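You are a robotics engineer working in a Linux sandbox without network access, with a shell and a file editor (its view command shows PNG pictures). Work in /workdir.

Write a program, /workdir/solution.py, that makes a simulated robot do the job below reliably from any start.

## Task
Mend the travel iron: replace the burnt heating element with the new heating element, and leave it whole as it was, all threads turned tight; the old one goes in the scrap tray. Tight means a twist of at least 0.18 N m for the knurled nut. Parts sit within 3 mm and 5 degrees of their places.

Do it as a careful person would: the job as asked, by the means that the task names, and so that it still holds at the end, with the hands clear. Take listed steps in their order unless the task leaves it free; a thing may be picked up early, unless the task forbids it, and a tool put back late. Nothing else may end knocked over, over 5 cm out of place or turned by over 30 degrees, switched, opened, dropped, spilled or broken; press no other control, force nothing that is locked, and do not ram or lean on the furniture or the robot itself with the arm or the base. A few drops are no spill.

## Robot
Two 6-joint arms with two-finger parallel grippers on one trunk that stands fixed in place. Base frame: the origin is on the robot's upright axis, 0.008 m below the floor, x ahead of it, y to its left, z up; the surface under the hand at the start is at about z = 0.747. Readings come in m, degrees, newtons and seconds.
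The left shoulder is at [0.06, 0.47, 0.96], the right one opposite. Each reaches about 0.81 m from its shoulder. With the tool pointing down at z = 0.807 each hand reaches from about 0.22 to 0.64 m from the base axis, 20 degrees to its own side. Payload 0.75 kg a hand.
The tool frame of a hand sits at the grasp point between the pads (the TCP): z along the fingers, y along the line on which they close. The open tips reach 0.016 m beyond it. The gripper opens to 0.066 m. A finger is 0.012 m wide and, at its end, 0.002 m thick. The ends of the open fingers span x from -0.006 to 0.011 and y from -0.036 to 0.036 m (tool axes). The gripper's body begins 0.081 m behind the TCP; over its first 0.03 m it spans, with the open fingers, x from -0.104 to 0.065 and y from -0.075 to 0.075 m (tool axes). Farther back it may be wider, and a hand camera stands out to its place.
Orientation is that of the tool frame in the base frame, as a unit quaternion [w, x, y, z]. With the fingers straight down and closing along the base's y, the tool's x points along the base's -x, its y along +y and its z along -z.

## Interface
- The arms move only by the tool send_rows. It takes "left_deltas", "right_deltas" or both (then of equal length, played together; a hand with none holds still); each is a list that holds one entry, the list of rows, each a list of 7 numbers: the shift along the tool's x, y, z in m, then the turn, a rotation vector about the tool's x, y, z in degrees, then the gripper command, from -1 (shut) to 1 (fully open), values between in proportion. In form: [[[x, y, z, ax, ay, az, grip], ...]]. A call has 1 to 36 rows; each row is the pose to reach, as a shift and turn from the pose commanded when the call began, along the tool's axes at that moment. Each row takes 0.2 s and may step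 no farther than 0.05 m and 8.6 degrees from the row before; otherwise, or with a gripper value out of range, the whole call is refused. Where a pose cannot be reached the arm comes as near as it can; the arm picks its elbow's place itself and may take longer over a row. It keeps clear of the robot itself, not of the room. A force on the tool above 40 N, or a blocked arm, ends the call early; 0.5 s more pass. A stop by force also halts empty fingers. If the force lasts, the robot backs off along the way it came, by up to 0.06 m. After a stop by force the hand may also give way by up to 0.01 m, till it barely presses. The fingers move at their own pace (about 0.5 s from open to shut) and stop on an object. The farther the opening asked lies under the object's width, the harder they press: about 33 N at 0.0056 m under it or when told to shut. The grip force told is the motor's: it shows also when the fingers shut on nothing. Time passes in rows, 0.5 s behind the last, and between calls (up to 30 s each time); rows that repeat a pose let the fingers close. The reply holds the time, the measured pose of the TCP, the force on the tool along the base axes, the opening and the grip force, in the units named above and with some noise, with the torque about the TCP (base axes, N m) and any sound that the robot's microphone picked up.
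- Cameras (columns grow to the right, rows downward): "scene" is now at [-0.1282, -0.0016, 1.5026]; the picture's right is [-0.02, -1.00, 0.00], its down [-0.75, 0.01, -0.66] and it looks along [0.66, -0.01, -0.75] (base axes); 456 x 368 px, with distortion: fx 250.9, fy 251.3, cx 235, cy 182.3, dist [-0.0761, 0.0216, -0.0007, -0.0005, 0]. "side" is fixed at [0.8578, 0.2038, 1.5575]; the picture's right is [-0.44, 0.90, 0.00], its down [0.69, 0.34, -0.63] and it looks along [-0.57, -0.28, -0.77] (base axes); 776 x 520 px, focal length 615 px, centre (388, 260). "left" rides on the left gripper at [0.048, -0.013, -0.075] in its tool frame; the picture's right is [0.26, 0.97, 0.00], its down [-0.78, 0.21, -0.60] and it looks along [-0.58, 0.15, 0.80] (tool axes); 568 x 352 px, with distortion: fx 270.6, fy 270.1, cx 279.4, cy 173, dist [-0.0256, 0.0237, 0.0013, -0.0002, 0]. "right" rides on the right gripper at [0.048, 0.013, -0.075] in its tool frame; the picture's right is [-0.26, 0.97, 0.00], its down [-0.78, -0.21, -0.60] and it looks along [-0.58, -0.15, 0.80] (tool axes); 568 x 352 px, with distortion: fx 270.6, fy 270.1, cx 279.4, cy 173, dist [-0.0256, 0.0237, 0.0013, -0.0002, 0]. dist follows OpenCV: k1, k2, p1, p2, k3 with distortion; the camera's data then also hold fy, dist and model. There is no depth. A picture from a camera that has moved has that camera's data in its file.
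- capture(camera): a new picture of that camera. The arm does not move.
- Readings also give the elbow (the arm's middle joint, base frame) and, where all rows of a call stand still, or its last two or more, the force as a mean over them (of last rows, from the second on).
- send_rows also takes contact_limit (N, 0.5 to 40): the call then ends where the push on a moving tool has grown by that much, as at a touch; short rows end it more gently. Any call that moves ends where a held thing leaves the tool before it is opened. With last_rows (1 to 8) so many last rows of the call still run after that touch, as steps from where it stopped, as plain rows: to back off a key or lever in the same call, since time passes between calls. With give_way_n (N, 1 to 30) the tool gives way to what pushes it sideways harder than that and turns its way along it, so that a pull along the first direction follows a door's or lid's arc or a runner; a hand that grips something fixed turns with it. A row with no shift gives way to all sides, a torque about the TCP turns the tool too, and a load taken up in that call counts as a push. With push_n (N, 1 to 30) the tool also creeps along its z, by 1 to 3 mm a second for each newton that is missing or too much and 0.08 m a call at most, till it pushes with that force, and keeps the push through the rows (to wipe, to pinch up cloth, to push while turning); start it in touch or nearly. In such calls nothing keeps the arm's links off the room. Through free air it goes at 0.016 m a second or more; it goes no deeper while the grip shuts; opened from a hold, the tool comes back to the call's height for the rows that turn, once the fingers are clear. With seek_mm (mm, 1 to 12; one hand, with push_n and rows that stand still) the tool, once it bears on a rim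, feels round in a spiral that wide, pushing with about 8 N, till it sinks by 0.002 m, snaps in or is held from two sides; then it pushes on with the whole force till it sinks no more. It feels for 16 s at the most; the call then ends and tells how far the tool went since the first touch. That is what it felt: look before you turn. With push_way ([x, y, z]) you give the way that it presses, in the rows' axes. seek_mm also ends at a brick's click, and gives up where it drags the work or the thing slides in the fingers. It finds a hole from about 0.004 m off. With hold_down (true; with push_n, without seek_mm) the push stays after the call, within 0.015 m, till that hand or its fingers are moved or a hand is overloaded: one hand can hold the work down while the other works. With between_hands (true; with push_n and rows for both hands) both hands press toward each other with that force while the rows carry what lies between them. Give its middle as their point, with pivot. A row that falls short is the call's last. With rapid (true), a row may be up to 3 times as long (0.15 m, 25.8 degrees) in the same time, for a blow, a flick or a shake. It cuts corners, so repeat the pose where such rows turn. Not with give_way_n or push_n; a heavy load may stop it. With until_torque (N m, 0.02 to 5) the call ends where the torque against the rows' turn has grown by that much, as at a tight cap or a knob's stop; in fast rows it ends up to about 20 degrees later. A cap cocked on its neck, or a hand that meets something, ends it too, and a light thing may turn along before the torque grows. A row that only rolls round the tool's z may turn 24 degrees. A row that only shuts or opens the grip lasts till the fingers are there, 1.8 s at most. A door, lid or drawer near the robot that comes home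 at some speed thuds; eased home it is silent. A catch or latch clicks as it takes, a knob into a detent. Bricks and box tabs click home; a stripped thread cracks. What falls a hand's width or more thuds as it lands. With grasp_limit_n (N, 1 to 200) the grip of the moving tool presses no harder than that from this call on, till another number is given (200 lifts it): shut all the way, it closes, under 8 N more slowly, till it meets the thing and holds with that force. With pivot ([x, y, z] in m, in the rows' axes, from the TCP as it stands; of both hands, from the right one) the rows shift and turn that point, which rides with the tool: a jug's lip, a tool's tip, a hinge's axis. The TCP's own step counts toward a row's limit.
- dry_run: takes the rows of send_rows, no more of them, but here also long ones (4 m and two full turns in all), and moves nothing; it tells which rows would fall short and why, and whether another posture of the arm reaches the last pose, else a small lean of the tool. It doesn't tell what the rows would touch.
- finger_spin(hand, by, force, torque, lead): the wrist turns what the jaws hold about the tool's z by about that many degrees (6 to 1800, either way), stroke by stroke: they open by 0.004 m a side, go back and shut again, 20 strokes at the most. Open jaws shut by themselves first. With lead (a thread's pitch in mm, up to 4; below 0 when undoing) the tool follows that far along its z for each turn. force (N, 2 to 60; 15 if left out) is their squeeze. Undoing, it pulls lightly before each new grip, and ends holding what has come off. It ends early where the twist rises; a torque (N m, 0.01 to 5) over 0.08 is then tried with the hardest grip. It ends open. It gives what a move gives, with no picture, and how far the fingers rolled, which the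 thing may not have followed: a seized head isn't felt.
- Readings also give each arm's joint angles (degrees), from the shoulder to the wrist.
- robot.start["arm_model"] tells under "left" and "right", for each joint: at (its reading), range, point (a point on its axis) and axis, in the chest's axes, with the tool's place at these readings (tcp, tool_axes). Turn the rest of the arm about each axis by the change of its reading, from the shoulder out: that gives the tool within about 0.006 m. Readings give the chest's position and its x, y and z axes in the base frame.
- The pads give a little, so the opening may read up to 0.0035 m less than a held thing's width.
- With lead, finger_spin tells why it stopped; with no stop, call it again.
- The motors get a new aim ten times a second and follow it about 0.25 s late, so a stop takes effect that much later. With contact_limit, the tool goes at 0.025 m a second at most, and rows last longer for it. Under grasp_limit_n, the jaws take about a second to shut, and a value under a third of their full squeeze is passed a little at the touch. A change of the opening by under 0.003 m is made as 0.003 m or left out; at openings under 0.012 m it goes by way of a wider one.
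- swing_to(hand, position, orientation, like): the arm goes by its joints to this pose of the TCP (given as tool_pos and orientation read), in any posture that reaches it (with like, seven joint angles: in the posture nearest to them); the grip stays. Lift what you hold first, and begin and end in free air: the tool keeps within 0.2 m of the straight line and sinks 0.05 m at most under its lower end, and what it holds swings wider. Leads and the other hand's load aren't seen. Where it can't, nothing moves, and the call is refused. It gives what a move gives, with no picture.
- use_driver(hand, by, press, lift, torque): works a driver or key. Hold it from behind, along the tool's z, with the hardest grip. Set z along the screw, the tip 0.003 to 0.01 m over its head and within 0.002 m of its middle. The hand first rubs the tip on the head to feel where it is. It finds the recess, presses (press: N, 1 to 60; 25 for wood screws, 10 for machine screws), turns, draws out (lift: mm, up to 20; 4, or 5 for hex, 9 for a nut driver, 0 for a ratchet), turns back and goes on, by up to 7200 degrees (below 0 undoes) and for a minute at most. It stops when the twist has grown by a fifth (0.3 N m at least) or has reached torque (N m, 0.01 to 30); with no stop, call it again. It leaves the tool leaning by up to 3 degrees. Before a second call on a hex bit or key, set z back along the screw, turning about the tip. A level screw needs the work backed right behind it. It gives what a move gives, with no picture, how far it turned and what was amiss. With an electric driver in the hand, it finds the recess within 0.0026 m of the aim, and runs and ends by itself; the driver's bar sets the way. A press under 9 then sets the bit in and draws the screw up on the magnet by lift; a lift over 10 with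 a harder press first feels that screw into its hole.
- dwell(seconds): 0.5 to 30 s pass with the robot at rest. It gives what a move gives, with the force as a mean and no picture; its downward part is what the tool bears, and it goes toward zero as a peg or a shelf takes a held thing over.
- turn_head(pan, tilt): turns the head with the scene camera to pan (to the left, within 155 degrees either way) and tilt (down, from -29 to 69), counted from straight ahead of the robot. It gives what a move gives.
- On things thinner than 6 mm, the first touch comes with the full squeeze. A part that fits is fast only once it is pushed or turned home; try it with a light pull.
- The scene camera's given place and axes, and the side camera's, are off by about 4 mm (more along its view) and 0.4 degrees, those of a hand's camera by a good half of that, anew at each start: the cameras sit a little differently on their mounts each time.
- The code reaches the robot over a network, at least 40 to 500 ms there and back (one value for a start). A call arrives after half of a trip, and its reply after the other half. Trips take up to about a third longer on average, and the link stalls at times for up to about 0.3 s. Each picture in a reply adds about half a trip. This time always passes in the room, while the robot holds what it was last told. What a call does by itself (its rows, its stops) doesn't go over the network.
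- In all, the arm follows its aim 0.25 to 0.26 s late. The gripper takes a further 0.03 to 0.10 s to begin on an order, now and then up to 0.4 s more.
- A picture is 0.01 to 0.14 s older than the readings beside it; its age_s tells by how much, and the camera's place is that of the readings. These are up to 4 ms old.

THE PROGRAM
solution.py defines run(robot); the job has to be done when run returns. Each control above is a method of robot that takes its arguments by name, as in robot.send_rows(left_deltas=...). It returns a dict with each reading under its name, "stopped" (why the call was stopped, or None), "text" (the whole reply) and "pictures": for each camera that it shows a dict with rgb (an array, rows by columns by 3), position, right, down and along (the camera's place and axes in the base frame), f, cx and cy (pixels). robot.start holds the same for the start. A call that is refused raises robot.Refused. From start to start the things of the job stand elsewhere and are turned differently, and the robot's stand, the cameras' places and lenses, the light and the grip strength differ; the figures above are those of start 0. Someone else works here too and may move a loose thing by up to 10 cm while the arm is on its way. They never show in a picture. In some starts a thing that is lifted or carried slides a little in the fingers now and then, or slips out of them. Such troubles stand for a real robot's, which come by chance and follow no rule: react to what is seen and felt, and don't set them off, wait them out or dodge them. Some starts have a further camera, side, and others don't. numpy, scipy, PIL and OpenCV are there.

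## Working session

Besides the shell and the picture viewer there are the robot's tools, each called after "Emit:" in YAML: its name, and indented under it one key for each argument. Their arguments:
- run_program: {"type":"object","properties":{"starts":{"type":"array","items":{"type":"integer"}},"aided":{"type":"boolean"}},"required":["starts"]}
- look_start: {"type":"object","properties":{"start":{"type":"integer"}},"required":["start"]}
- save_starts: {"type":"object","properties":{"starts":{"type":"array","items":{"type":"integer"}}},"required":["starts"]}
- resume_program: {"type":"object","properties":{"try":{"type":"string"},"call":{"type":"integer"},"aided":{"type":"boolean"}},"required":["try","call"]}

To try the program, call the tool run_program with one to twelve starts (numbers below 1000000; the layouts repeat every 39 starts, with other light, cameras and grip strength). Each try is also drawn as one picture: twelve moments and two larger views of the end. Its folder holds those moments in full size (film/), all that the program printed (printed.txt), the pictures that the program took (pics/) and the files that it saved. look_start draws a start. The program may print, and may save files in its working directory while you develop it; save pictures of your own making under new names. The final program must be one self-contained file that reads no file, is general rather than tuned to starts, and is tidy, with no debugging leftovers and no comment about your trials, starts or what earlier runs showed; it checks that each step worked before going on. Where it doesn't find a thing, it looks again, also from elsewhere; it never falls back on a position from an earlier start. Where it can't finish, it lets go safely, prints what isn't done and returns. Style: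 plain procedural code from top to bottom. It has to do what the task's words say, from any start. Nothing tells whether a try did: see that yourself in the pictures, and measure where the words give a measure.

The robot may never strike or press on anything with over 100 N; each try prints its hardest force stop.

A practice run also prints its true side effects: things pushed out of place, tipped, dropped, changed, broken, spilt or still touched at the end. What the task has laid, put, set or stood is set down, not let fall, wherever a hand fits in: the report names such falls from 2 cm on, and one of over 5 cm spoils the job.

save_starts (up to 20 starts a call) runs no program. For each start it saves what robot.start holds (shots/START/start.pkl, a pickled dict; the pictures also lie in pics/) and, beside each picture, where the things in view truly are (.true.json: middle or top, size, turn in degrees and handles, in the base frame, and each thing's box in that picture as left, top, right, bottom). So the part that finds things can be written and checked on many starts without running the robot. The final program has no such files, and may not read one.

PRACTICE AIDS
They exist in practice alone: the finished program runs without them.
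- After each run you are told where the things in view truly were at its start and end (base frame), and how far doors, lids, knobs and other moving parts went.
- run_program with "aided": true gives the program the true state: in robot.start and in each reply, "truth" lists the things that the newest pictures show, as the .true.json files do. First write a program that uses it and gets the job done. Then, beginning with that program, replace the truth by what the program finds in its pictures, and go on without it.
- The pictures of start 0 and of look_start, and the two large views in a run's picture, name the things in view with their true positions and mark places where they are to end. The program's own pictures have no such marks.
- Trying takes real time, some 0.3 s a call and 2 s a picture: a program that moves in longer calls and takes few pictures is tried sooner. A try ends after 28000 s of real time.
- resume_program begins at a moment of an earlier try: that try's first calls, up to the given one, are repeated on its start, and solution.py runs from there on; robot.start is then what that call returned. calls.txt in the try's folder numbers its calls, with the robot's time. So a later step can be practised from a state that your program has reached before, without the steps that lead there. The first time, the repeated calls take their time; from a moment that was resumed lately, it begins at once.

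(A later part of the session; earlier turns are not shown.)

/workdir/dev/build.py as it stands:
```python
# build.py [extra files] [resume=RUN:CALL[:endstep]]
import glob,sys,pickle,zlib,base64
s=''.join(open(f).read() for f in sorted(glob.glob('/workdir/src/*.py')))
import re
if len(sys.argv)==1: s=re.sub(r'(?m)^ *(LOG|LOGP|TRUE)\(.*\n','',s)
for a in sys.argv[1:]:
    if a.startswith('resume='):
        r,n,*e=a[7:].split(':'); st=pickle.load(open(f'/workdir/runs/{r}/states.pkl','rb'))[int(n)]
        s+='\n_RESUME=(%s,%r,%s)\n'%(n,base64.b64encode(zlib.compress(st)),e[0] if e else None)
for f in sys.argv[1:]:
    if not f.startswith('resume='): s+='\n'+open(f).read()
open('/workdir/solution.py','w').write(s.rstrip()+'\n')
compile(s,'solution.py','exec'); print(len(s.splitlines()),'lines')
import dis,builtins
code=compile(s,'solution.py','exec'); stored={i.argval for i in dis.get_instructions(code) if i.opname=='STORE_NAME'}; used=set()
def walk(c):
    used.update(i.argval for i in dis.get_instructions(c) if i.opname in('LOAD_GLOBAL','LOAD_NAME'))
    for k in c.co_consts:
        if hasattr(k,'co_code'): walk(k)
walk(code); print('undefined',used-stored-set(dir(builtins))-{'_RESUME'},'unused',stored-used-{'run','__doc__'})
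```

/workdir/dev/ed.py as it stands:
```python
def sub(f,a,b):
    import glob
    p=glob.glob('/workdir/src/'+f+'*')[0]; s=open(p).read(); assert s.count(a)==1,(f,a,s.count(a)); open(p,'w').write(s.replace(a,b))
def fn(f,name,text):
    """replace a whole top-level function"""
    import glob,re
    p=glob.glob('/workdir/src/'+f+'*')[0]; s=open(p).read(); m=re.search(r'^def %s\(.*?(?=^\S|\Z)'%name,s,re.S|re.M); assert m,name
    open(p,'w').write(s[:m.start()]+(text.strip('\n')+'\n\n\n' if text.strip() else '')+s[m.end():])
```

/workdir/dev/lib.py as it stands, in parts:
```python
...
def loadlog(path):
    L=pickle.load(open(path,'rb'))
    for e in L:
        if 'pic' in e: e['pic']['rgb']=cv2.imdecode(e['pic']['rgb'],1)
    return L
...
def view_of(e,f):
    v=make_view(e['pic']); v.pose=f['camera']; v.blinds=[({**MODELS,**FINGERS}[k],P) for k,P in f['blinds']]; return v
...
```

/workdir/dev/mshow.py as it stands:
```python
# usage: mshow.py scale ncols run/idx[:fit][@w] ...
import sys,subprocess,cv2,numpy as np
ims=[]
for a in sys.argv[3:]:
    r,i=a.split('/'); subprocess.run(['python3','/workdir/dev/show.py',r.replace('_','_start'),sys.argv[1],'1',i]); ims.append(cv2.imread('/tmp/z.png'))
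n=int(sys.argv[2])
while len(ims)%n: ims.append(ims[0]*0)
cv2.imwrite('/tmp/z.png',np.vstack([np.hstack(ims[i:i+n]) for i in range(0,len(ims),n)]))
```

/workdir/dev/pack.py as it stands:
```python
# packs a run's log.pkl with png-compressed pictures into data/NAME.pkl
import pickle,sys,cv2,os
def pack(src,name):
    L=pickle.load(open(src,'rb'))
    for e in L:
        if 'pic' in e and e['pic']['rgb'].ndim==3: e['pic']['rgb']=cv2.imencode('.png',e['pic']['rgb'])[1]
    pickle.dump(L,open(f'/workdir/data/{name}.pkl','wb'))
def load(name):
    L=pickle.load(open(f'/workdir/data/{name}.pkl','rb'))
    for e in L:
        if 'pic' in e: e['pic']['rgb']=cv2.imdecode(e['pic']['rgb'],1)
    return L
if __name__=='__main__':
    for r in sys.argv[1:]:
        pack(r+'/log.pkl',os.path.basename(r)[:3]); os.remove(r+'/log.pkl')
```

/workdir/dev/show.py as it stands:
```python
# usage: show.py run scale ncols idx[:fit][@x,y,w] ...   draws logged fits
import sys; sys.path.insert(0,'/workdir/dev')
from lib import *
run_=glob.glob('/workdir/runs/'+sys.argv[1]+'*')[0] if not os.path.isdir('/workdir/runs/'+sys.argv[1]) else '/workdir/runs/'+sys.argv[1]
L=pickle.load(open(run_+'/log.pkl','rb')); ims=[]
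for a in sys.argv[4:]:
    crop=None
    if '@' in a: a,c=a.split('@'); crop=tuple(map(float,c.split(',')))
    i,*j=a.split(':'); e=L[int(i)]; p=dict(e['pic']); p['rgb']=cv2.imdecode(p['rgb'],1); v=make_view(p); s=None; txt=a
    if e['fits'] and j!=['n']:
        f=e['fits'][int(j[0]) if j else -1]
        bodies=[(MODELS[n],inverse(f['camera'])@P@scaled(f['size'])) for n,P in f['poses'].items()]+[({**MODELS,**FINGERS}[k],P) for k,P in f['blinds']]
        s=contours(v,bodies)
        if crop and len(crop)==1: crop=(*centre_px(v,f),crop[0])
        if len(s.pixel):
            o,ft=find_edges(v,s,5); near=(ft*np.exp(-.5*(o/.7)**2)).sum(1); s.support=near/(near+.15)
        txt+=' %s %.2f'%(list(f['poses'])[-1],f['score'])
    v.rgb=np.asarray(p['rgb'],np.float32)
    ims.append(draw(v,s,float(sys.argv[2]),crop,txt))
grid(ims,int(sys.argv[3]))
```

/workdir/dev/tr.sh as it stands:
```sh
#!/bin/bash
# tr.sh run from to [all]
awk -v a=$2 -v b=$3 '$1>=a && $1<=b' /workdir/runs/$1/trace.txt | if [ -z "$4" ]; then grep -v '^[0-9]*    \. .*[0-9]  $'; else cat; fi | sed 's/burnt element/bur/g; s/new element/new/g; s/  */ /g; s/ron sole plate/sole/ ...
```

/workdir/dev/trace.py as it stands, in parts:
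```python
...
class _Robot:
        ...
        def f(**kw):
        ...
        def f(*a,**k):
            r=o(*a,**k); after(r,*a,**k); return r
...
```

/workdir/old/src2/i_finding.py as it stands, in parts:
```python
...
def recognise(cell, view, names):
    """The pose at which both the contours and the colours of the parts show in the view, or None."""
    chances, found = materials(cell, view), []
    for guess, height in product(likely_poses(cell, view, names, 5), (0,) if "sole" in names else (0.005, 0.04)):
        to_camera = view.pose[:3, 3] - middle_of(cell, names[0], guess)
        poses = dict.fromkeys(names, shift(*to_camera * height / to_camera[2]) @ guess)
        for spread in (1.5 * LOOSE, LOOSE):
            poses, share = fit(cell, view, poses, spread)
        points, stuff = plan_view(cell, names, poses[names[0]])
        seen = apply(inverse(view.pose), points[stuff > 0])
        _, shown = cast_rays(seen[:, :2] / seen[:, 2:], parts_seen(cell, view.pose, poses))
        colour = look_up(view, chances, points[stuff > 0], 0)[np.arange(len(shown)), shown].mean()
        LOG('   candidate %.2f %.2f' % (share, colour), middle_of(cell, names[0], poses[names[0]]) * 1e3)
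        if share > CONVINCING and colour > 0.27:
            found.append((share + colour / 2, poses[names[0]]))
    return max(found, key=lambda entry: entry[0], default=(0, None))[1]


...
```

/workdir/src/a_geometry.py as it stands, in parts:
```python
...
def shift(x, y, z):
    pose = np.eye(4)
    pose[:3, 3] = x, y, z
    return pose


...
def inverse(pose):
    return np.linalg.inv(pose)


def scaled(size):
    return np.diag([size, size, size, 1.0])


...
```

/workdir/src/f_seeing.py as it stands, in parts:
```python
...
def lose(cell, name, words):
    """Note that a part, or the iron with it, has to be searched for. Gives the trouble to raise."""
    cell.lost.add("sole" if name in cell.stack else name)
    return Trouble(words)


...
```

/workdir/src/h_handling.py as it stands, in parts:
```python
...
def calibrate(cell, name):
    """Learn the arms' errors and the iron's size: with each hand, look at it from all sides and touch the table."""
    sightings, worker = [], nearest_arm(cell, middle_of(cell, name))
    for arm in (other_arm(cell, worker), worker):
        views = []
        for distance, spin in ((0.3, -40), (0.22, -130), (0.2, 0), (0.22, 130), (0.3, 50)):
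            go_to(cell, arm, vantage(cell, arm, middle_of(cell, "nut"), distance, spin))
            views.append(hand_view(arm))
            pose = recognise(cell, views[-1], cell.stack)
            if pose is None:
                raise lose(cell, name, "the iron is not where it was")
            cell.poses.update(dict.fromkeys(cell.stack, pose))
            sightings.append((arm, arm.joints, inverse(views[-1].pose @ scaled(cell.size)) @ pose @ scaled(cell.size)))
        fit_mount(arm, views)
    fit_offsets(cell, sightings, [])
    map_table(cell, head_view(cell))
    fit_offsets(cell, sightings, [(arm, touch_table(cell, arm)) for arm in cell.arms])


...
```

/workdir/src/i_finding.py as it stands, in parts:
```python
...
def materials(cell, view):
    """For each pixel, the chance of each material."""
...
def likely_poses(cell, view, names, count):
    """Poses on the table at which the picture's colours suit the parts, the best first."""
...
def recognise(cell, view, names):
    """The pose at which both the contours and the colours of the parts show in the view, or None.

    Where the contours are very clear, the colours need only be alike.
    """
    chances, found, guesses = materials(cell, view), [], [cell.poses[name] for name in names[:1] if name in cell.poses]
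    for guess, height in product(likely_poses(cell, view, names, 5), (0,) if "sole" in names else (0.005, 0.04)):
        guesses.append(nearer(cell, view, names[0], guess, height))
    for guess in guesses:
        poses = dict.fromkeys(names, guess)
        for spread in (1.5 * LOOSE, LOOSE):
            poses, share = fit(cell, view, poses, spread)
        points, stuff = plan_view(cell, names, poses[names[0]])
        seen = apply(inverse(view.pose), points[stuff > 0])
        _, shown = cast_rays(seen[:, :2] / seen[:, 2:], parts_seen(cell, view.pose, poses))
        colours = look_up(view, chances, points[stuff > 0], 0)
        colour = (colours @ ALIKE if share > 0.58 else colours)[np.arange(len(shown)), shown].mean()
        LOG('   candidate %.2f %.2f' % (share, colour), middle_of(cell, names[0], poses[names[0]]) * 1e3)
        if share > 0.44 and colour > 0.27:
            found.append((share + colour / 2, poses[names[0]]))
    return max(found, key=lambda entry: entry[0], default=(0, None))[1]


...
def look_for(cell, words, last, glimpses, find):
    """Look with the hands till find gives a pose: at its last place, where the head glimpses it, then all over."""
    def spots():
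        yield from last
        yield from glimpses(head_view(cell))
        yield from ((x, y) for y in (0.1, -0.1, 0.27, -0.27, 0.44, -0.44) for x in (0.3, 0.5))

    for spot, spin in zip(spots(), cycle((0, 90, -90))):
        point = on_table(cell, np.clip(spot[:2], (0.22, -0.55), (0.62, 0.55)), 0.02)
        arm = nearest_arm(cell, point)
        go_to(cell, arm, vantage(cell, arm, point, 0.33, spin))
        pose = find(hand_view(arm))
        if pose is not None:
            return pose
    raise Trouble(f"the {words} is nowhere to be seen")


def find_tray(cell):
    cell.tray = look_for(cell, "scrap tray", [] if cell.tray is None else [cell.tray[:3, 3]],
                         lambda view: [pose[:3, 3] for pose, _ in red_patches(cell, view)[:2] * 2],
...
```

Emit:
run_program:
  starts: [900,902,903,904,905,906,907,908,909,910]
  aided: true

```text
start 900: the program ran to its end; ended at 1335 s after 660 calls; force stops 0; side effects: none; picture: runs/057_start900/film.png
truly, at the start (base frame, m): travel iron sole plate middle [0.526, 0.108, 0.775], turned -40.0 degrees; new heating element middle [0.473, -0.187, 0.765], turned 107.0 degrees; travel iron hood middle [0.526, 0.108, 0.776], turned -40.0 degrees; knurled nut middle [0.513, 0.119, 0.796], turned -111.0 degrees; travel iron handle middle [0.517, 0.116, 0.819], turned -40.0 degrees; scrap top [0.325, 0.255, 0.755], turned -78.0 degrees; spares tray middle [0.43, -0.191, 0.756], turned -82.0 degrees; scrap tray middle [0.325, 0.255, 0.755], turned -78.0 degrees
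truly, at the end (base frame, m): travel iron sole plate middle [0.519, 0.115, 0.775], turned -38.0 degrees; new heating element middle [0.515, 0.117, 0.766], turned -38.0 degrees; travel iron hood middle [0.52, 0.114, 0.776], turned -38.0 degrees; knurled nut middle [0.507, 0.124, 0.794], turned -109.0 degrees; travel iron handle middle [0.51, 0.122, 0.819], turned -38.0 degrees; burnt heating element middle [0.321, 0.257, 0.761], turned -78.0 degrees; scrap top [0.323, 0.255, 0.755], turned -77.0 degrees; small orange t-shirt middle [0.518, 0.67, 0.784], its own corners (two of the hem, then the upper outer ends) [[0.438, 0.647, 0.755], [0.504, 0.672, 0.754], [0.574, 0.571, 0.754], [0.454, 0.738, 0.754]], the middle of its top edge [0.597, 0.651, 0.758], 20% lying open; ironing tub middle [0.603, 0.667, 0.789], turned -84.0 degrees; scrap tray middle [0.323, 0.255, 0.755], turned -77.0 degrees
While lifting the hood off: stopped in row 9 (left hand): the held thing left the tool; the commanded pose is now the measured one
While fitting the hood: the hood is not where it was
The nut is tight: 0.42 N m at the wrist.
The iron is mended.

start 902: the program ran to its end; ended at 1309 s after 596 calls; force stops 0; side effects: none; picture: runs/057_start902/film.png
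truly, at the start (base frame, m): travel iron sole plate middle [0.346, 0.022, 0.767], turned -139.0 degrees; new heating element middle [0.396, -0.266, 0.757], turned -51.0 degrees; travel iron hood middle [0.346, 0.022, 0.768], turned -139.0 degrees; knurled nut middle [0.359, 0.033, 0.788], turned -13.0 degrees; travel iron handle middle [0.355, 0.03, 0.812], turned -139.0 degrees; scrap top [0.502, 0.298, 0.746], turned -137.0 degrees; spares tray middle [0.336, -0.29, 0.746], turned -77.0 degrees; scrap tray middle [0.502, 0.298, 0.746], turned -137.0 degrees
truly, at the end (base frame, m): travel iron sole plate middle [0.339, 0.029, 0.767], turned -138.0 degrees; new heating element middle [0.343, 0.032, 0.758], turned -138.0 degrees; travel iron hood middle [0.34, 0.029, 0.768], turned -138.0 degrees; knurled nut middle [0.352, 0.04, 0.787], turned -132.0 degrees; travel iron handle middle [0.349, 0.037, 0.812], turned -138.0 degrees; burnt heating element middle [0.501, 0.297, 0.752], turned 43.0 degrees; scrap top [0.502, 0.298, 0.746], turned -137.0 degrees; spares tray middle [0.336, -0.29, 0.746], turned -77.0 degrees; scrap tray middle [0.502, 0.298, 0.746], turned -137.0 degrees
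While starting the nut on its thread: the nut is not where it was
The nut is tight: 0.42 N m at the wrist.
The iron is mended.

start 903: the program ran to its end; ended at 1320 s after 628 calls; force stops 0; side effects: none; picture: runs/057_start903/film.png
truly, at the start (base frame, m): travel iron sole plate middle [0.372, 0.15, 0.764], turned -92.0 degrees; new heating element middle [0.361, -0.243, 0.754], turned 1.0 degrees; travel iron hood middle [0.372, 0.15, 0.764], turned -92.0 degrees; knurled nut middle [0.373, 0.169, 0.785], turned -92.0 degrees; travel iron handle middle [0.372, 0.164, 0.814], turned -92.0 degrees; scrap top [0.345, 0.421, 0.739], turned -60.0 degrees; spares tray middle [0.405, -0.179, 0.74], turned -78.0 degrees; scrap tray middle [0.345, 0.421, 0.739], turned -60.0 degrees; small orange t-shirt middle [0.494, 0.711, 0.768], its own corners (two of the hem, then the upper outer ends) [[0.412, 0.69, 0.739], [0.479, 0.713, 0.738], [0.547, 0.611, 0.738], [0.431, 0.78, 0.738]], the middle of its top edge [0.572, 0.691, 0.742], 20% lying open
truly, at the end (base frame, m): travel iron sole plate middle [0.375, 0.152, 0.764], turned -92.0 degrees; new heating element middle [0.376, 0.157, 0.753], turned -92.0 degrees; travel iron hood middle [0.375, 0.152, 0.764], turned -92.0 degrees; knurled nut middle [0.376, 0.171, 0.785], turned -109.0 degrees; travel iron handle middle [0.376, 0.166, 0.814], turned -92.0 degrees; burnt heating element middle [0.342, 0.418, 0.746], turned -60.0 degrees; scrap top [0.345, 0.421, 0.739], turned -60.0 degrees; scrap tray middle [0.345, 0.421, 0.739], turned -60.0 degrees; small orange t-shirt middle [0.494, 0.711, 0.768], its own corners (two of the hem, then the upper outer ends) [[0.412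, 0.69, 0.739], [0.479, 0.713, 0.738], [0.547, 0.611, 0.738], [0.431, 0.78, 0.738]], the middle of its top edge [0.572, 0.691, 0.742], 20% lying open; ironing tub middle [0.579, 0.706, 0.772], turned -85.0 degrees
While fitting the hood: the hood is not where it was
The nut is tight: 0.42 N m at the wrist.
The iron is mended.

start 904: the program ran to its end; ended at 1313 s after 638 calls; force stops 0; side effects: none; picture: runs/057_start904/film.png
truly, at the start (base frame, m): travel iron sole plate middle [0.33, 0.107, 0.761], turned -113.0 degrees; new heating element middle [0.329, -0.096, 0.755], turned 56.0 degrees; travel iron hood middle [0.33, 0.107, 0.761], turned -113.0 degrees; knurled nut middle [0.337, 0.122, 0.78], turned 157.0 degrees; travel iron handle middle [0.335, 0.118, 0.804], turned -113.0 degrees; scrap top [0.305, 0.431, 0.74], turned -106.0 degrees; spares tray middle [0.355, -0.118, 0.741], turned -85.0 degrees; scrap tray middle [0.305, 0.431, 0.74], turned -106.0 degrees
truly, at the end (base frame, m): travel iron sole plate middle [0.326, 0.115, 0.761], turned -115.0 degrees; new heating element middle [0.328, 0.119, 0.752], turned -115.0 degrees; travel iron hood middle [0.326, 0.115, 0.761], turned -115.0 degrees; knurled nut middle [0.333, 0.13, 0.78], turned 11.0 degrees; travel iron handle middle [0.331, 0.126, 0.804], turned -115.0 degrees; burnt heating element middle [0.306, 0.429, 0.746], turned 73.0 degrees; scrap top [0.305, 0.431, 0.74], turned -106.0 degrees; scrap tray middle [0.305, 0.431, 0.74], turned -106.0 degrees; small orange t-shirt middle [0.428, 0.761, 0.769], its own corners (two of the hem, then the upper outer ends) [[0.348, 0.734, 0.74], [0.412, 0.762, 0.74], [0.488, 0.665, 0.739], [0.359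, 0.825, 0.739]], the middle of its top edge [0.507, 0.746, 0.743], 19% lying open; ironing tub middle [0.512, 0.762, 0.775], turned -81.0 degrees; small orange t-shirt middle [0.599, 0.774, 0.769], its own corners (two of the hem, then the upper outer ends) [[0.572, 0.761, 0.74], [0.599, 0.756, 0.739], [0.676, 0.7, 0.739], [0.571, 0.871, 0.74]], the middle of its top edge [0.637, 0.809, 0.74], 20% lying open
While fitting the new element: the new element is not where it was
The nut is tight: 0.41 N m at the wrist.
The iron is mended.

start 905: the program ran to its end; ended at 2007 s after 770 calls; force stops 0; side effects: none; picture: runs/057_start905/film.png
truly, at the start (base frame, m): travel iron sole plate middle [0.342, 0.205, 0.762], turned -29.0 degrees; new heating element middle [0.402, 0.007, 0.755], turned 174.0 degrees; travel iron hood middle [0.342, 0.205, 0.763], turned -29.0 degrees; knurled nut middle [0.328, 0.213, 0.783], turned -169.0 degrees; travel iron handle middle [0.332, 0.211, 0.806], turned -29.0 degrees; scrap top [0.298, 0.421, 0.74], turned -74.0 degrees; spares tray middle [0.357, -0.061, 0.742], turned -77.0 degrees; scrap tray middle [0.298, 0.421, 0.741], turned -74.0 degrees
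truly, at the end (base frame, m): travel iron sole plate middle [0.332, 0.206, 0.762], turned -40.0 degrees; new heating element middle [0.329, 0.209, 0.753], turned -41.0 degrees; travel iron hood middle [0.332, 0.205, 0.763], turned -40.0 degrees; knurled nut middle [0.32, 0.216, 0.781], turned 86.0 degrees; travel iron handle middle [0.323, 0.214, 0.806], turned -40.0 degrees; burnt heating element middle [0.296, 0.416, 0.747], turned -74.0 degrees; scrap top [0.298, 0.421, 0.74], turned -74.0 degrees; scrap tray middle [0.298, 0.421, 0.741], turned -74.0 degrees; small orange t-shirt middle [0.34, 0.815, 0.77], its own corners (two of the hem, then the upper outer ends) [[0.263, 0.782, 0.741], [0.325, 0.815, 0.74], [0.408, 0.724, 0.74], [0.268, 0.874, 0.74]], the middle of its top edge [0.421, 0.806, 0.744], 20% lying open; ironing tub middle [0.425, 0.822, 0.774], turned -77.0 degrees; small orange t-shirt middle [0.511, 0.841, 0.77], its own corners (two of the hem, then the upper outer ends) [[0.484, 0.825, 0.74], [0.512, 0.823, 0.74], [0.593, 0.773, 0.74], [0.475, 0.935, 0.74]], the middle of its top edge [0.546, 0.879, 0.741], 21% lying open
While measuring the arms against the iron: the iron is not where it was
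While measuring the arms against the iron: the iron is not where it was
While measuring the arms against the iron: the iron is not where it was
While measuring the arms against the iron: the iron is not where it was
While measuring the arms against the iron: the iron is not where it was
While measuring the arms against the iron: the iron is not where it was
The nut is tight: 0.44 N m at the wrist.
The iron is mended.

start 906: the program ran to its end; ended at 1280 s after 608 calls; force stops 0; side effects: none; picture: runs/057_start906/film.png
truly, at the start (base frame, m): travel iron sole plate middle [0.4, 0.038, 0.771], turned -64.0 degrees; new heating element middle [0.436, -0.202, 0.76], turned -172.0 degrees; travel iron hood middle [0.4, 0.038, 0.771], turned -64.0 degrees; knurled nut middle [0.393, 0.054, 0.792], turned -64.0 degrees; travel iron handle middle [0.395, 0.05, 0.82], turned -64.0 degrees; scrap top [0.451, 0.349, 0.747], turned -74.0 degrees; spares tray middle [0.496, -0.222, 0.747], turned -80.0 degrees; scrap tray middle [0.451, 0.349, 0.747], turned -74.0 degrees
truly, at the end (base frame, m): travel iron sole plate middle [0.399, 0.044, 0.771], turned -63.0 degrees; new heating element middle [0.396, 0.049, 0.76], turned -63.0 degrees; travel iron hood middle [0.399, 0.044, 0.771], turned -63.0 degrees; knurled nut middle [0.391, 0.06, 0.792], turned 60.0 degrees; travel iron handle middle [0.393, 0.056, 0.82], turned -63.0 degrees; burnt heating element middle [0.45, 0.345, 0.754], turned -74.0 degrees; scrap top [0.451, 0.349, 0.747], turned -74.0 degrees; small orange t-shirt middle [0.522, 0.654, 0.776], its own corners (two of the hem, then the upper outer ends) [[0.443, 0.624, 0.747], [0.507, 0.654, 0.746], [0.585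, 0.559, 0.746], [0.452, 0.716, 0.746]], the middle of its top edge [0.602, 0.641, 0.75], 20% lying open; scrap tray middle [0.451, 0.349, 0.747], turned -74.0 degrees; ironing tub middle [0.607, 0.657, 0.782], turned -80.0 degrees
The nut is tight: 0.39 N m at the wrist.
The iron is mended.

start 907: the program ran to its end; ended at 1266 s after 627 calls; force stops 0; side effects: none; picture: runs/057_start907/film.png
truly, at the start (base frame, m): travel iron sole plate middle [0.376, 0.157, 0.762], turned -151.0 degrees; new heating element middle [0.335, -0.119, 0.755], turned -53.0 degrees; travel iron hood middle [0.376, 0.157, 0.763], turned -151.0 degrees; knurled nut middle [0.39, 0.165, 0.781], turned -151.0 degrees; travel iron handle middle [0.386, 0.163, 0.806], turned -151.0 degrees; scrap top [0.254, 0.407, 0.741], turned -108.0 degrees; spares tray middle [0.283, -0.176, 0.743], turned -114.0 degrees; scrap tray middle [0.254, 0.407, 0.741], turned -108.0 degrees; small orange t-shirt middle [0.441, 0.711, 0.771], its own corners (two of the hem, then the upper outer ends) [[0.36, 0.688, 0.742], [0.426, 0.713, 0.741], [0.496, 0.612, 0.74], [0.376, 0.779, 0.74]], the middle of its top edge [0.52, 0.692, 0.744], 20% lying open
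truly, at the end (base frame, m): travel iron sole plate middle [0.369, 0.17, 0.762], turned -160.0 degrees; new heating element middle [0.373, 0.172, 0.753], turned -160.0 degrees; travel iron hood middle [0.369, 0.171, 0.763], turned -160.0 degrees; knurled nut middle [0.384, 0.176, 0.781], turned -169.0 degrees; travel iron handle middle [0.38, 0.175, 0.806], turned -160.0 degrees; burnt heating element middle [0.268, 0.406, 0.747], turned -108.0 degrees; scrap top [0.254, 0.407, 0.741], turned -108.0 degrees; small orange t-shirt middle [0.441, 0.711, 0.771], its own corners (two of the hem, then the upper outer ends) [[0.36, 0.688, 0.742], [0.426, 0.713, 0.741], [0.496, 0.612, 0.74], [0.376, 0.779, 0.74]], the middle of its top edge [0.52, 0.692, 0.744], 20% lying open; scrap tray middle [0.254, 0.407, 0.741], turned -108.0 degrees; ironing tub middle [0.526, 0.707, 0.778], turned -84.0 degrees; small orange t-shirt middle [0.614, 0.714, 0.771], its own corners (two of the hem, then the upper outer ends) [[0.585, 0.702, 0.741], [0.612, 0.696, 0.741], [0.686, 0.636, 0.74], [0.591, 0.812, 0.741]], the middle of its top edge [0.653, 0.747, 0.741], 20% lying open
While fitting the new element: the new element is not where it was
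The nut is tight: 0.45 N m at the wrist.
The iron is mended.

start 908: the program ran to its end; ended at 1633 s after 828 calls; force stops 0; side effects: none; picture: runs/057_start908/film.png
truly, at the start (base frame, m): travel iron sole plate middle [0.329, 0.021, 0.758], turned -71.0 degrees; new heating element middle [0.441, -0.238, 0.747], turned 50.0 degrees; travel iron hood middle [0.329, 0.021, 0.758], turned -71.0 degrees; knurled nut middle [0.324, 0.037, 0.777], turned 80.0 degrees; travel iron handle middle [0.325, 0.033, 0.802], turned -71.0 degrees; scrap top [0.416, 0.298, 0.737], turned -117.0 degrees; scrap tray middle [0.416, 0.298, 0.737], turned -117.0 degrees; spares tray middle [0.365, -0.298, 0.737], turned -89.0 degrees
truly, at the end (base frame, m): travel iron sole plate middle [0.325, 0.017, 0.758], turned -70.0 degrees; new heating element middle [0.324, 0.021, 0.748], turned -70.0 degrees; travel iron hood middle [0.325, 0.016, 0.758], turned -70.0 degrees; knurled nut middle [0.32, 0.032, 0.777], turned -123.0 degrees; travel iron handle middle [0.321, 0.028, 0.802], turned -70.0 degrees; burnt heating element middle [0.414, 0.298, 0.743], turned 63.0 degrees; scrap top [0.416, 0.298, 0.737], turned -117.0 degrees; spares tray middle [0.365, -0.298, 0.737], turned -89.0 degrees; small orange t-shirt middle [0.617, 0.563, 0.765], its own corners (two of the hem, then the upper outer ends) [[0.534, 0.555, 0.737], [0.603, 0.567, 0.736], [0.653, 0.455, 0.735], [0.567, 0.641, 0.735]], the middle of its top edge [0.691, 0.53, 0.739], 20% lying open; scrap tray middle [0.416, 0.298, 0.737], turned -117.0 degrees
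While fitting the new element: stopped in row 6 (right hand): the held thing left the tool; the commanded pose is now the measured one
While fitting the new element: stopped in row 8 (right hand): the held thing left the tool; the commanded pose is now the measured one
While starting the nut on its thread: stopped in row 4 (left hand): the held thing left the tool; the commanded pose is now the measured one
The nut is tight: 0.35 N m at the wrist.
While pressing the handle home: the handle doesn't go on
The iron is mended.

start 909: the program ran to its end; ended at 1451 s after 682 calls; force stops 0; side effects: none; picture: runs/057_start909/film.png
truly, at the start (base frame, m): travel iron sole plate middle [0.426, 0.105, 0.767], turned -69.0 degrees; new heating element middle [0.407, -0.311, 0.76], turned -153.0 degrees; travel iron hood middle [0.426, 0.105, 0.768], turned -69.0 degrees; knurled nut middle [0.421, 0.12, 0.787], turned -168.0 degrees; travel iron handle middle [0.422, 0.116, 0.812], turned -69.0 degrees; scrap top [0.485, 0.328, 0.745], turned -105.0 degrees; spares tray middle [0.446, -0.227, 0.747], turned -83.0 degrees; scrap tray middle [0.485, 0.328, 0.746], turned -105.0 degrees
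truly, at the end (base frame, m): travel iron sole plate middle [0.431, 0.109, 0.767], turned -68.0 degrees; new heating element middle [0.429, 0.112, 0.758], turned -68.0 degrees; travel iron hood middle [0.431, 0.108, 0.768], turned -68.0 degrees; knurled nut middle [0.425, 0.124, 0.786], turned -71.0 degrees; travel iron handle middle [0.426, 0.12, 0.812], turned -68.0 degrees; burnt heating element middle [0.481, 0.328, 0.752], turned -104.0 degrees; scrap top [0.485, 0.328, 0.745], turned -105.0 degrees; scrap tray middle [0.485, 0.328, 0.746], turned -105.0 degrees
While fitting the new element: stopped in row 5 (left hand): the held thing left the tool; the commanded pose is now the measured one
The nut is tight: 0.41 N m at the wrist.
The iron is mended.

start 910: the program ran to its end; ended at 1279 s after 616 calls; force stops 0; side effects: none; picture: runs/057_start910/film.png
truly, at the start (base frame, m): travel iron sole plate middle [0.376, 0.154, 0.775], turned -84.0 degrees; new heating element middle [0.388, -0.181, 0.765], turned 86.0 degrees; travel iron hood middle [0.376, 0.154, 0.775], turned -84.0 degrees; knurled nut middle [0.374, 0.172, 0.796], turned -84.0 degrees; travel iron handle middle [0.375, 0.167, 0.824], turned -84.0 degrees; scrap top [0.316, 0.384, 0.75], turned -55.0 degrees; spares tray middle [0.348, -0.15, 0.751], turned -80.0 degrees; scrap tray middle [0.316, 0.384, 0.751], turned -55.0 degrees; small orange t-shirt middle [0.443, 0.713, 0.78], its own corners (two of the hem, then the upper outer ends) [[0.362, 0.691, 0.751], [0.428, 0.715, 0.75], [0.497, 0.612, 0.749], [0.38, 0.781, 0.749]], the middle of its top edge [0.521, 0.692, 0.753], 20% lying open
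truly, at the end (base frame, m): travel iron sole plate middle [0.373, 0.159, 0.775], turned -83.0 degrees; new heating element middle [0.373, 0.163, 0.764], turned -83.0 degrees; travel iron hood middle [0.373, 0.158, 0.775], turned -83.0 degrees; knurled nut middle [0.371, 0.177, 0.796], turned 134.0 degrees; travel iron handle middle [0.372, 0.172, 0.824], turned -83.0 degrees; burnt heating element middle [0.315, 0.382, 0.757], turned -55.0 degrees; scrap top [0.316, 0.384, 0.75], turned -55.0 degrees; small orange t-shirt middle [0.443, 0.713, 0.78], its own corners (two of the hem, then the upper outer ends) [[0.362, 0.691, 0.751], [0.428, 0.715, 0.75], [0.497, 0.612, 0.749], [0.38, 0.781, 0.749]], the middle of its top edge [0.521, 0.692, 0.753], 20% lying open; scrap tray middle [0.316, 0.384, 0.751], turned -55.0 degrees; ironing tub middle [0.528, 0.708, 0.783], turned -85.0 degrees; small orange t-shirt middle [0.616, 0.713, 0.78], its own corners (two of the hem, then the upper outer ends) [[0.587, 0.702, 0.75], [0.614, 0.695, 0.749], [0.687, 0.634, 0.749], [0.594, 0.812, 0.75]], the middle of its top edge [0.656, 0.746, 0.75], 21% lying open
The nut is tight: 0.41 N m at the wrist.
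The iron is mended.
```

```bash
cd /workdir && python3 dev/t_nutgrip.py 057 | sed -n '1p;10,20p'
```

```text
163 grips; below aim mm pct 0.1,1,10,50,90,99,99.9: [-1.7 -1.4 -0.6  0.3  1.3  2.   2.5]
-9 -1 0 
-1 -0.3 1 [0.4 0.4 0.4]
-0.3 0.3 7 [0.36 0.37 0.42]
0.3 1 1 [0.45 0.45 0.45]
1 9 1 [0.42 0.42 0.42]
```

```bash
cd /workdir; cp -r src old/src12; f=runs/057_start905/trace.txt; for n in $(grep TROUBLE $f | cut -d' ' -f1); do echo -n "$n: "; grep "^$n .*candidate" $f | awk '{printf "%s/%s ", $3,$4}'; echo; done; echo best per view; grep candidate $f | awk '$1<330{if($3>b[$1]){b[$1]=$3;c[$1]=$4}} END{for(k in b) print k":"b[k]"/"c[k]}' | sort -n | tr '\n' ' '; for r in 905 907; do echo; echo $r; grep "true avel iron hood" runs/057_start$r/trace.txt | awk '$9!=p{printf "%s:%s ", $1, $9; p=$9}'; echo; grep STEP runs/057_start$r/trace.txt | awk '{printf "%s:%s ",$1,$3}'; done; echo; grep "entered handle\|touched" runs/057_start908/trace.txt | tail -10 | cut -c1-120; python3 - <<'E'
import pickle
L=pickle.load(open('/workdir/runs/057_start905/log.pkl','rb')); print([(i,e['n']) for i,e in enumerate(L[:30])])
E
```

```text
42: 0.30/0.35 0.14/0.31 0.30/0.35 0.28/0.45 0.12/0.17 0.10/0.21 
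76: 0.31/0.37 0.18/0.37 0.32/0.39 0.12/0.18 0.25/0.43 0.12/0.36 
110: 0.31/0.38 0.10/0.28 0.30/0.36 0.27/0.44 0.11/0.15 0.10/0.24 
144: 0.30/0.36 0.16/0.34 0.30/0.37 0.25/0.42 0.12/0.13 0.12/0.19 
178: 0.31/0.38 0.19/0.33 0.30/0.35 0.22/0.40 0.12/0.18 0.12/0.36 
212: 0.31/0.38 0.18/0.45 0.31/0.39 0.23/0.44 0.12/0.18 0.11/0.22 
best per view
12:0.61/0.84 18:0.70/0.74 21:0.67/0.76 25:0.67/0.73 29:0.56/0.74 32:0.66/0.82 39:0.61/0.88 42:0.30/0.35 46:0.62/0.81 52:0.69/0.76 55:0.68/0.78 59:0.67/0.72 63:0.56/0.74 66:0.65/0.80 73:0.62/0.88 76:0.32/0.39 80:0.61/0.83 86:0.69/0.76 89:0.68/0.79 93:0.68/0.70 97:0.54/0.73 100:0.64/0.82 107:0.59/0.89 110:0.31/0.38 114:0.62/0.82 120:0.68/0.77 123:0.69/0.77 127:0.67/0.72 131:0.56/0.74 134:0.65/0.82 141:0.58/0.87 144:0.30/0.36 148:0.63/0.80 154:0.68/0.75 157:0.68/0.77 161:0.67/0.71 165:0.56/0.75 168:0.64/0.84 175:0.60/0.89 178:0.31/0.38 182:0.61/0.81 188:0.70/0.76 191:0.69/0.77 195:0.67/0.70 199:0.56/0.74 202:0.65/0.80 209:0.59/0.87 212:0.31/0.38 216:0.62/0.81 222:0.69/0.74 225:0.68/0.77 229:0.67/0.70 233:0.56/0.74 236:0.64/0.82 243:0.60/0.87 246:0.64/0.86 250:0.66/0.89 254:0.66/0.79 257:0.59/0.82 292:0.66/0.87 
905
352:-29.0 364:-28.0 565:179.0 599:-29.0 660:-30.0 717:-40.0 758:-41.0 768:-40.0 
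0:0 12:1 46:1 80:1 114:1 148:1 182:1 216:1 283:2 299:3 337:4 451:5 477:6 518:7 577:8 612:9 647:10 737:11 
907
151:-151.0 234:-150.0 395:-101.0 430:-150.0 443:-151.0 553:-159.0 574:-160.0 576:-159.0 577:-160.0 
0:0 12:1 81:2 97:3 138:4 263:5 288:6 326:7 371:7 408:8 443:9 481:10 587:11 
754 touched 13.0 [ 0.1  0.4 14.3  0.2 -0.1 -0.1]
755 entered handle 0 13.0 [ 1.   0.7 14.3  0.2 -0.4  0. ]
766 touched 13.0 [ 2.7  1.2 14.4 -0.  -0.4  0. ]
767 entered handle 1 13.0 [ 2.9  1.5 14.5  0.  -0.4  0.1]
773 touched 13.0 [-0.4  1.7 14.3  0.2 -0.4 -0.3]
774 entered handle 2 13.0 [-0.3  1.7 14.3  0.1 -0.5 -0.2]
781 touched 13.0 [ 2.7 -1.7 14.7 -0.  -0.3  0.2]
782 entered handle 3 13.0 [ 3.4 -1.3 14.7  0.1 -0.6  0.2]
815 touched 13.0 [-0.2 -0.6  8.7 -0.3  0.1 -0.1]
816 entered handle 0 13.0 [-1.7 -0.6  2.6 -0.2  0.2  0. ]
[(0, 9), (1, 12), (2, 18), (3, 21), (4, 25), (5, 29), (6, 32), (7, 39), (8, 42), (9, 46), (10, 52), (11, 55), (12, 59), (13, 63), (14, 66), (15, 73), (16, 76), (17, 80), (18, 86), (19, 89), (20, 93), (21, 97), (22, 100), (23, 107), (24, 110), (25, 114), (26, 120), (27, 123), (28, 127), (29, 131)]
```

```bash
cd /workdir && python3 dev/mshow.py 1 2 057_905/8:1 057_905/56:1; bash dev/tr.sh 057_start905 706 718 all | cut -c1-140; echo; bash dev/tr.sh 057_start907 543 554 all | cut -c1-140
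```

```text
706 . l t1891 [320.5 215.5 792.2] q5 -151.2 F [-0.1, 0.9, 6.2] Mz 0.13 op23.4 33.3 
706 true avel iron hood [0.336, 0.209, 0.763] -30.0 0 [0.746, 0.779]
706 true knurled nut [0.322, 0.217, 0.782] -94.0 0 [0.775, 0.788]
707 . l t1892 [320.3 215.8 792.2] q5 -151.4 F [0.2, -1.2, 2.6] Mz 0.06 op23.4 32.9 
708 . l t1893 [320.4 215.6 792.2] q5 -151.7 F [1.7, -0.2, 2.0] Mz 0.04 op43.6 0.1 
709 . l t1894 [320.7 216.6 813.2] q5 -151.7 F [0.2, 0.6, -5.6] Mz 0.06 op43.6 0.1 
710 . swing l t1896 [321.1 216.3 813.4] q5 -151.7 F [1.5, -2.2, -4.5] Mz 0.03 op43.6 0.0 
711 . l t1899 [322.2 215.3 814.1] q5 149.3 F [-0.6, -0.6, -5.3] Mz 0.04 op43.6 0.0 
712 fit 119 sole+new+hood+nut 0.60 [-0.4 0.2 0.1 0. 0. 0.1] tilt0.2 ERR [ 7.1 -1. 2.8] 1 t0
712 fit 119 nut 0.68 [-0.1 0.1 -0.7 -0. 0. -0. ] tilt0.2 ERR [ 6.8 -1.1 3.7] 65 t0
712 on pins nut 1.8550947432355303
713 . l t1902 [323.9 216.4 794.8] q5 149.7 F [0.5, -1.5, 2.1] Mz 0.06 op43.6 0.0 
714 . l t1904 [322.6 216.4 794.4] q5 149.5 F [1.6, -0.4, 3.5] Mz 0.1 op43.6 0.0 
714 home_in miss [ 0.2 0.7 -0.6 0.1 0.1 0. ] trim [-0.9 0.5 -0.7 0.1 0.2 -0.1] q [ 46.4 21.7 116.3 -6.5 42.8 149.6]
715 . l t1906 [322.5 217. 793.5] q5 149.5 F [0.2, -1.2, 6.8] Mz 0.09 op22.1 32.8 
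716 . l t1907 [322.5 217. 793.5] q5 149.4 F [-0.6, 0.0, 11.2] Mz 0.13 op22.1 32.5 
717 . l t1913 [323. 210.3 792.2] q5 -28.6 F [-2.0, 3.4, 0.2] Mz -0.19 op22.1 32.7 STOP stopped in row 22 (left hand): the torque grew by the
717 true avel iron hood [0.334, 0.204, 0.763] -40.0 0 [0.746, 0.779]
717 true knurled nut [0.321, 0.215, 0.781] 88.0 0 [0.775, 0.787]
718 . l t1914 [322.5 209.9 792.2] q5 -27.6 F [0.5, -0.2, 0.7] Mz -0.09 op43.2 0.1 

543 . l t1126 [380.6 172. 793.9] q5 -146.3 F [-1.0, 1.1, 0.4] Mz -0.06 op43.3 0.0 
544 . l t1127 [380.4 172.8 814.4] q5 -146.4 F [0.9, -0.8, -6.2] Mz -0.04 op43.3 0.0 
545 . swing l t1128 [380.4 172.8 814.5] q5 -146.4 F [-0.6, -0.7, -5.9] Mz -0.01 op43.3 0.1 
546 . l t1131 [381.1 172.2 816.4] q5 152.5 F [3.0, -2.3, -3.6] Mz -0.03 op43.3 0.0 
547 fit 76 sole+new+hood+nut 0.63 [ 0.1 0. -0.2 0. 0. -0. ] tilt0.4 ERR [2. 5.1 3.9] 1 t0
547 fit 76 nut 0.61 [ 0.2 -0.2 0.3 -0. -0. 0. ] tilt0.4 ERR [2.3 4.8 3.3] -103 t0
547 on pins nut 0.3224877771319523
548 . l t1133 [384.6 172.7 796.8] q5 153.9 F [1.3, -1.8, 2.7] Mz 0.04 op43.3 0.1 
549 . l t1135 [384.7 174.4 795.5] q5 154.6 F [1.0, -1.5, 3.5] Mz -0.03 op43.3 0.0 
550 . l t1137 [382.8 173.5 795.4] q5 154.0 F [1.2, -1.4, 2.0] Mz -0.03 op43.3 0.2 
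550 home_in miss [ 0.7 0.5 0.2 0.2 -0.2 -0.2] trim [-1.5 0.7 -0.8 0.2 0.3 -0.1] q [ 43.1 31.4 97.9 -1.6 51. 154.1]
551 . l t1138 [382.8 173.8 795. ] q5 154.3 F [-2.4, 3.0, 3.8] Mz 0.03 op22.1 32.6 
552 . l t1140 [382.8 173.8 795. ] q5 154.2 F [1.0, -2.2, 8.0] Mz 0.08 op22.1 32.7 
553 . l t1144 [387.2 170.2 794.9] q5 35.5 F [1.5, -2.0, 1.6] Mz -0.15 op22.1 33.1 STOP stopped in row 15 (left hand): the torque grew by the
553 true avel iron hood [0.37, 0.169, 0.763] -159.0 0 [0.746, 0.779]
553 true knurled nut [0.385, 0.174, 0.781] -167.0 0 [0.775, 0.787]
554 . l t1145 [387.6 169.8 794.9] q5 37.0 F [3.2, -3.1, -0.1] Mz 0.02 op43.2 0.1 
```

View /tmp/z.png

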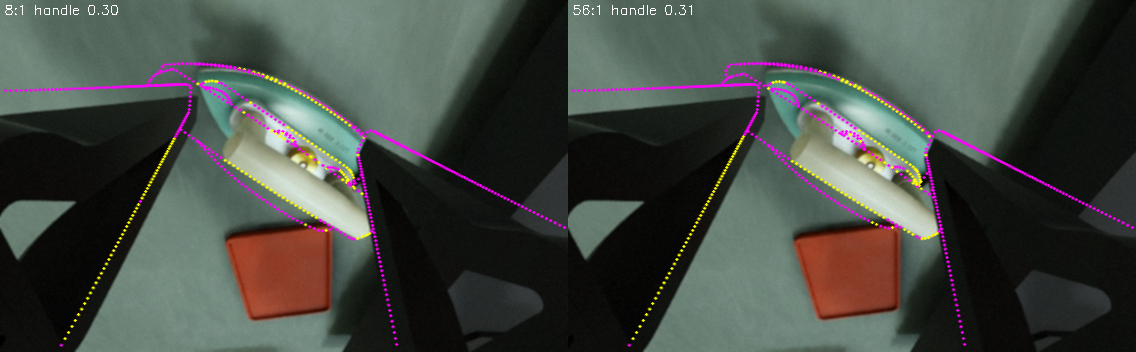

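```bash
cd /workdir && python3 - <<'E'
import sys; sys.path.insert(0,'dev')
from ed import *
sub('i','''    for guess, height in product(likely_poses(cell, view, names, 5), (0,) if "sole" in names else (0.005, 0.04)):
''','''    heights = (0, -0.025) if "sole" in names else (0.005, 0.04)
    for guess, height in product(likely_poses(cell, view, names, 5), heights):
''')
sub('h','''            if pose is None:
                raise lose(cell, name, "the iron is not where it was")
            cell.poses.update(dict.fromkeys(cell.stack, pose))
            sightings.append((arm, arm.joints, inverse(views[-1].pose @ scaled(cell.size)) @ pose @ scaled(cell.size)))
''','''            if pose is not None:
                cell.poses.update(dict.fromkeys(cell.stack, pose))
                seen = inverse(views[-1].pose @ scaled(cell.size)) @ pose @ scaled(cell.size)
                sightings.append((arm, arm.joints, seen))
        if sum(seer is arm for seer, _, _ in sightings) < len(views) - 1:
            raise lose(cell, name, "the iron is not where it was")
''')
E
cat > dev/t_cal.py <<'E'
import sys; sys.path.insert(0,'/workdir/dev')
import lib
from lib import *
run=sys.argv[1]
L=loadlog(f'runs/{run}/log.pkl'); S=pickle.load(open(f'runs/{run}/states.pkl','rb'))
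for i in map(int,sys.argv[2:]):
    e=L[i]; cell=pickle.loads(S[max(k for k in S if k<=e['n'])])[1]; f=e['fits'][0]
    cell.poses.update(f['guess']); v=view_of(e,f)
    c=[]; lib.LOG=lambda s,p:c.append(s[13:17])
    t0=time.time(); p=recognise(cell,v,cell.stack)
    print(i,'%.1fs'%(time.time()-t0),' '.join(c),p is not None)
E
python3 dev/t_cal.py 057_start905 8 16 24 32 40 48; grep "calib size" runs/057_start905/trace.txt | tail -1
```

```text
8 6.5s 0.30 0.14 0.18 0.30 0.31 0.28 0.31 0.12 0.13 0.10 0.18 False
16 6.4s 0.31 0.18 0.11 0.32 0.31 0.12 0.15 0.25 0.30 0.12 0.17 False
24 6.5s 0.31 0.10 0.24 0.30 0.65 0.27 0.31 0.11 0.13 0.10 0.18 True
32 6.5s 0.30 0.16 0.14 0.30 0.30 0.25 0.30 0.12 0.14 0.12 0.15 False
40 6.5s 0.31 0.19 0.23 0.30 0.45 0.22 0.31 0.12 0.14 0.12 0.17 True
48 6.3s 0.31 0.18 0.11 0.31 0.31 0.23 0.29 0.12 0.15 0.11 0.16 False
277  calib size 0.9536 table 0.7380 [-3.  -0.4 -0.5  5.7  0.7  0.8] [-1.4 -0.3 -0.4  3.6 -0.4 -3.3]
```

```bash
cd /workdir && python3 - <<'E'
import sys; sys.path.insert(0,'dev')
from ed import *
sub('i','''    chances, found, guesses = materials(cell, view), [], [cell.poses[name] for name in names[:1] if name in cell.poses]
    heights = (0, -0.025) if "sole" in names else (0.005, 0.04)
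    for guess, height in product(likely_poses(cell, view, names, 5), heights):
''','''    chances, found = materials(cell, view), []
    guesses = [cell.poses[names[0]] @ shift(ahead, 0, 0) for ahead in (0, 0.02, -0.02) if names[0] in cell.poses]
    for guess, height in product(likely_poses(cell, view, names, 5), (0,) if "sole" in names else (0.005, 0.04)):
''')
E
python3 dev/t_cal.py 057_start905 8 16 24 32 40 48
```

```text
8 4.9s 0.30 0.30 0.65 0.14 0.30 0.28 0.12 0.10 True
16 5.1s 0.31 0.30 0.64 0.18 0.32 0.12 0.25 0.12 True
24 4.9s 0.31 0.24 0.64 0.10 0.30 0.27 0.11 0.10 True
32 4.8s 0.30 0.30 0.65 0.16 0.30 0.25 0.12 0.12 True
40 4.9s 0.31 0.30 0.64 0.19 0.30 0.22 0.12 0.12 True
48 4.9s 0.31 0.30 0.64 0.18 0.31 0.23 0.12 0.11 True
```

```bash
cd /workdir && cp -r src old/src13 && python3 dev/build.py dev/trace.py
```

```text
1809 lines
undefined set() unused set()
```

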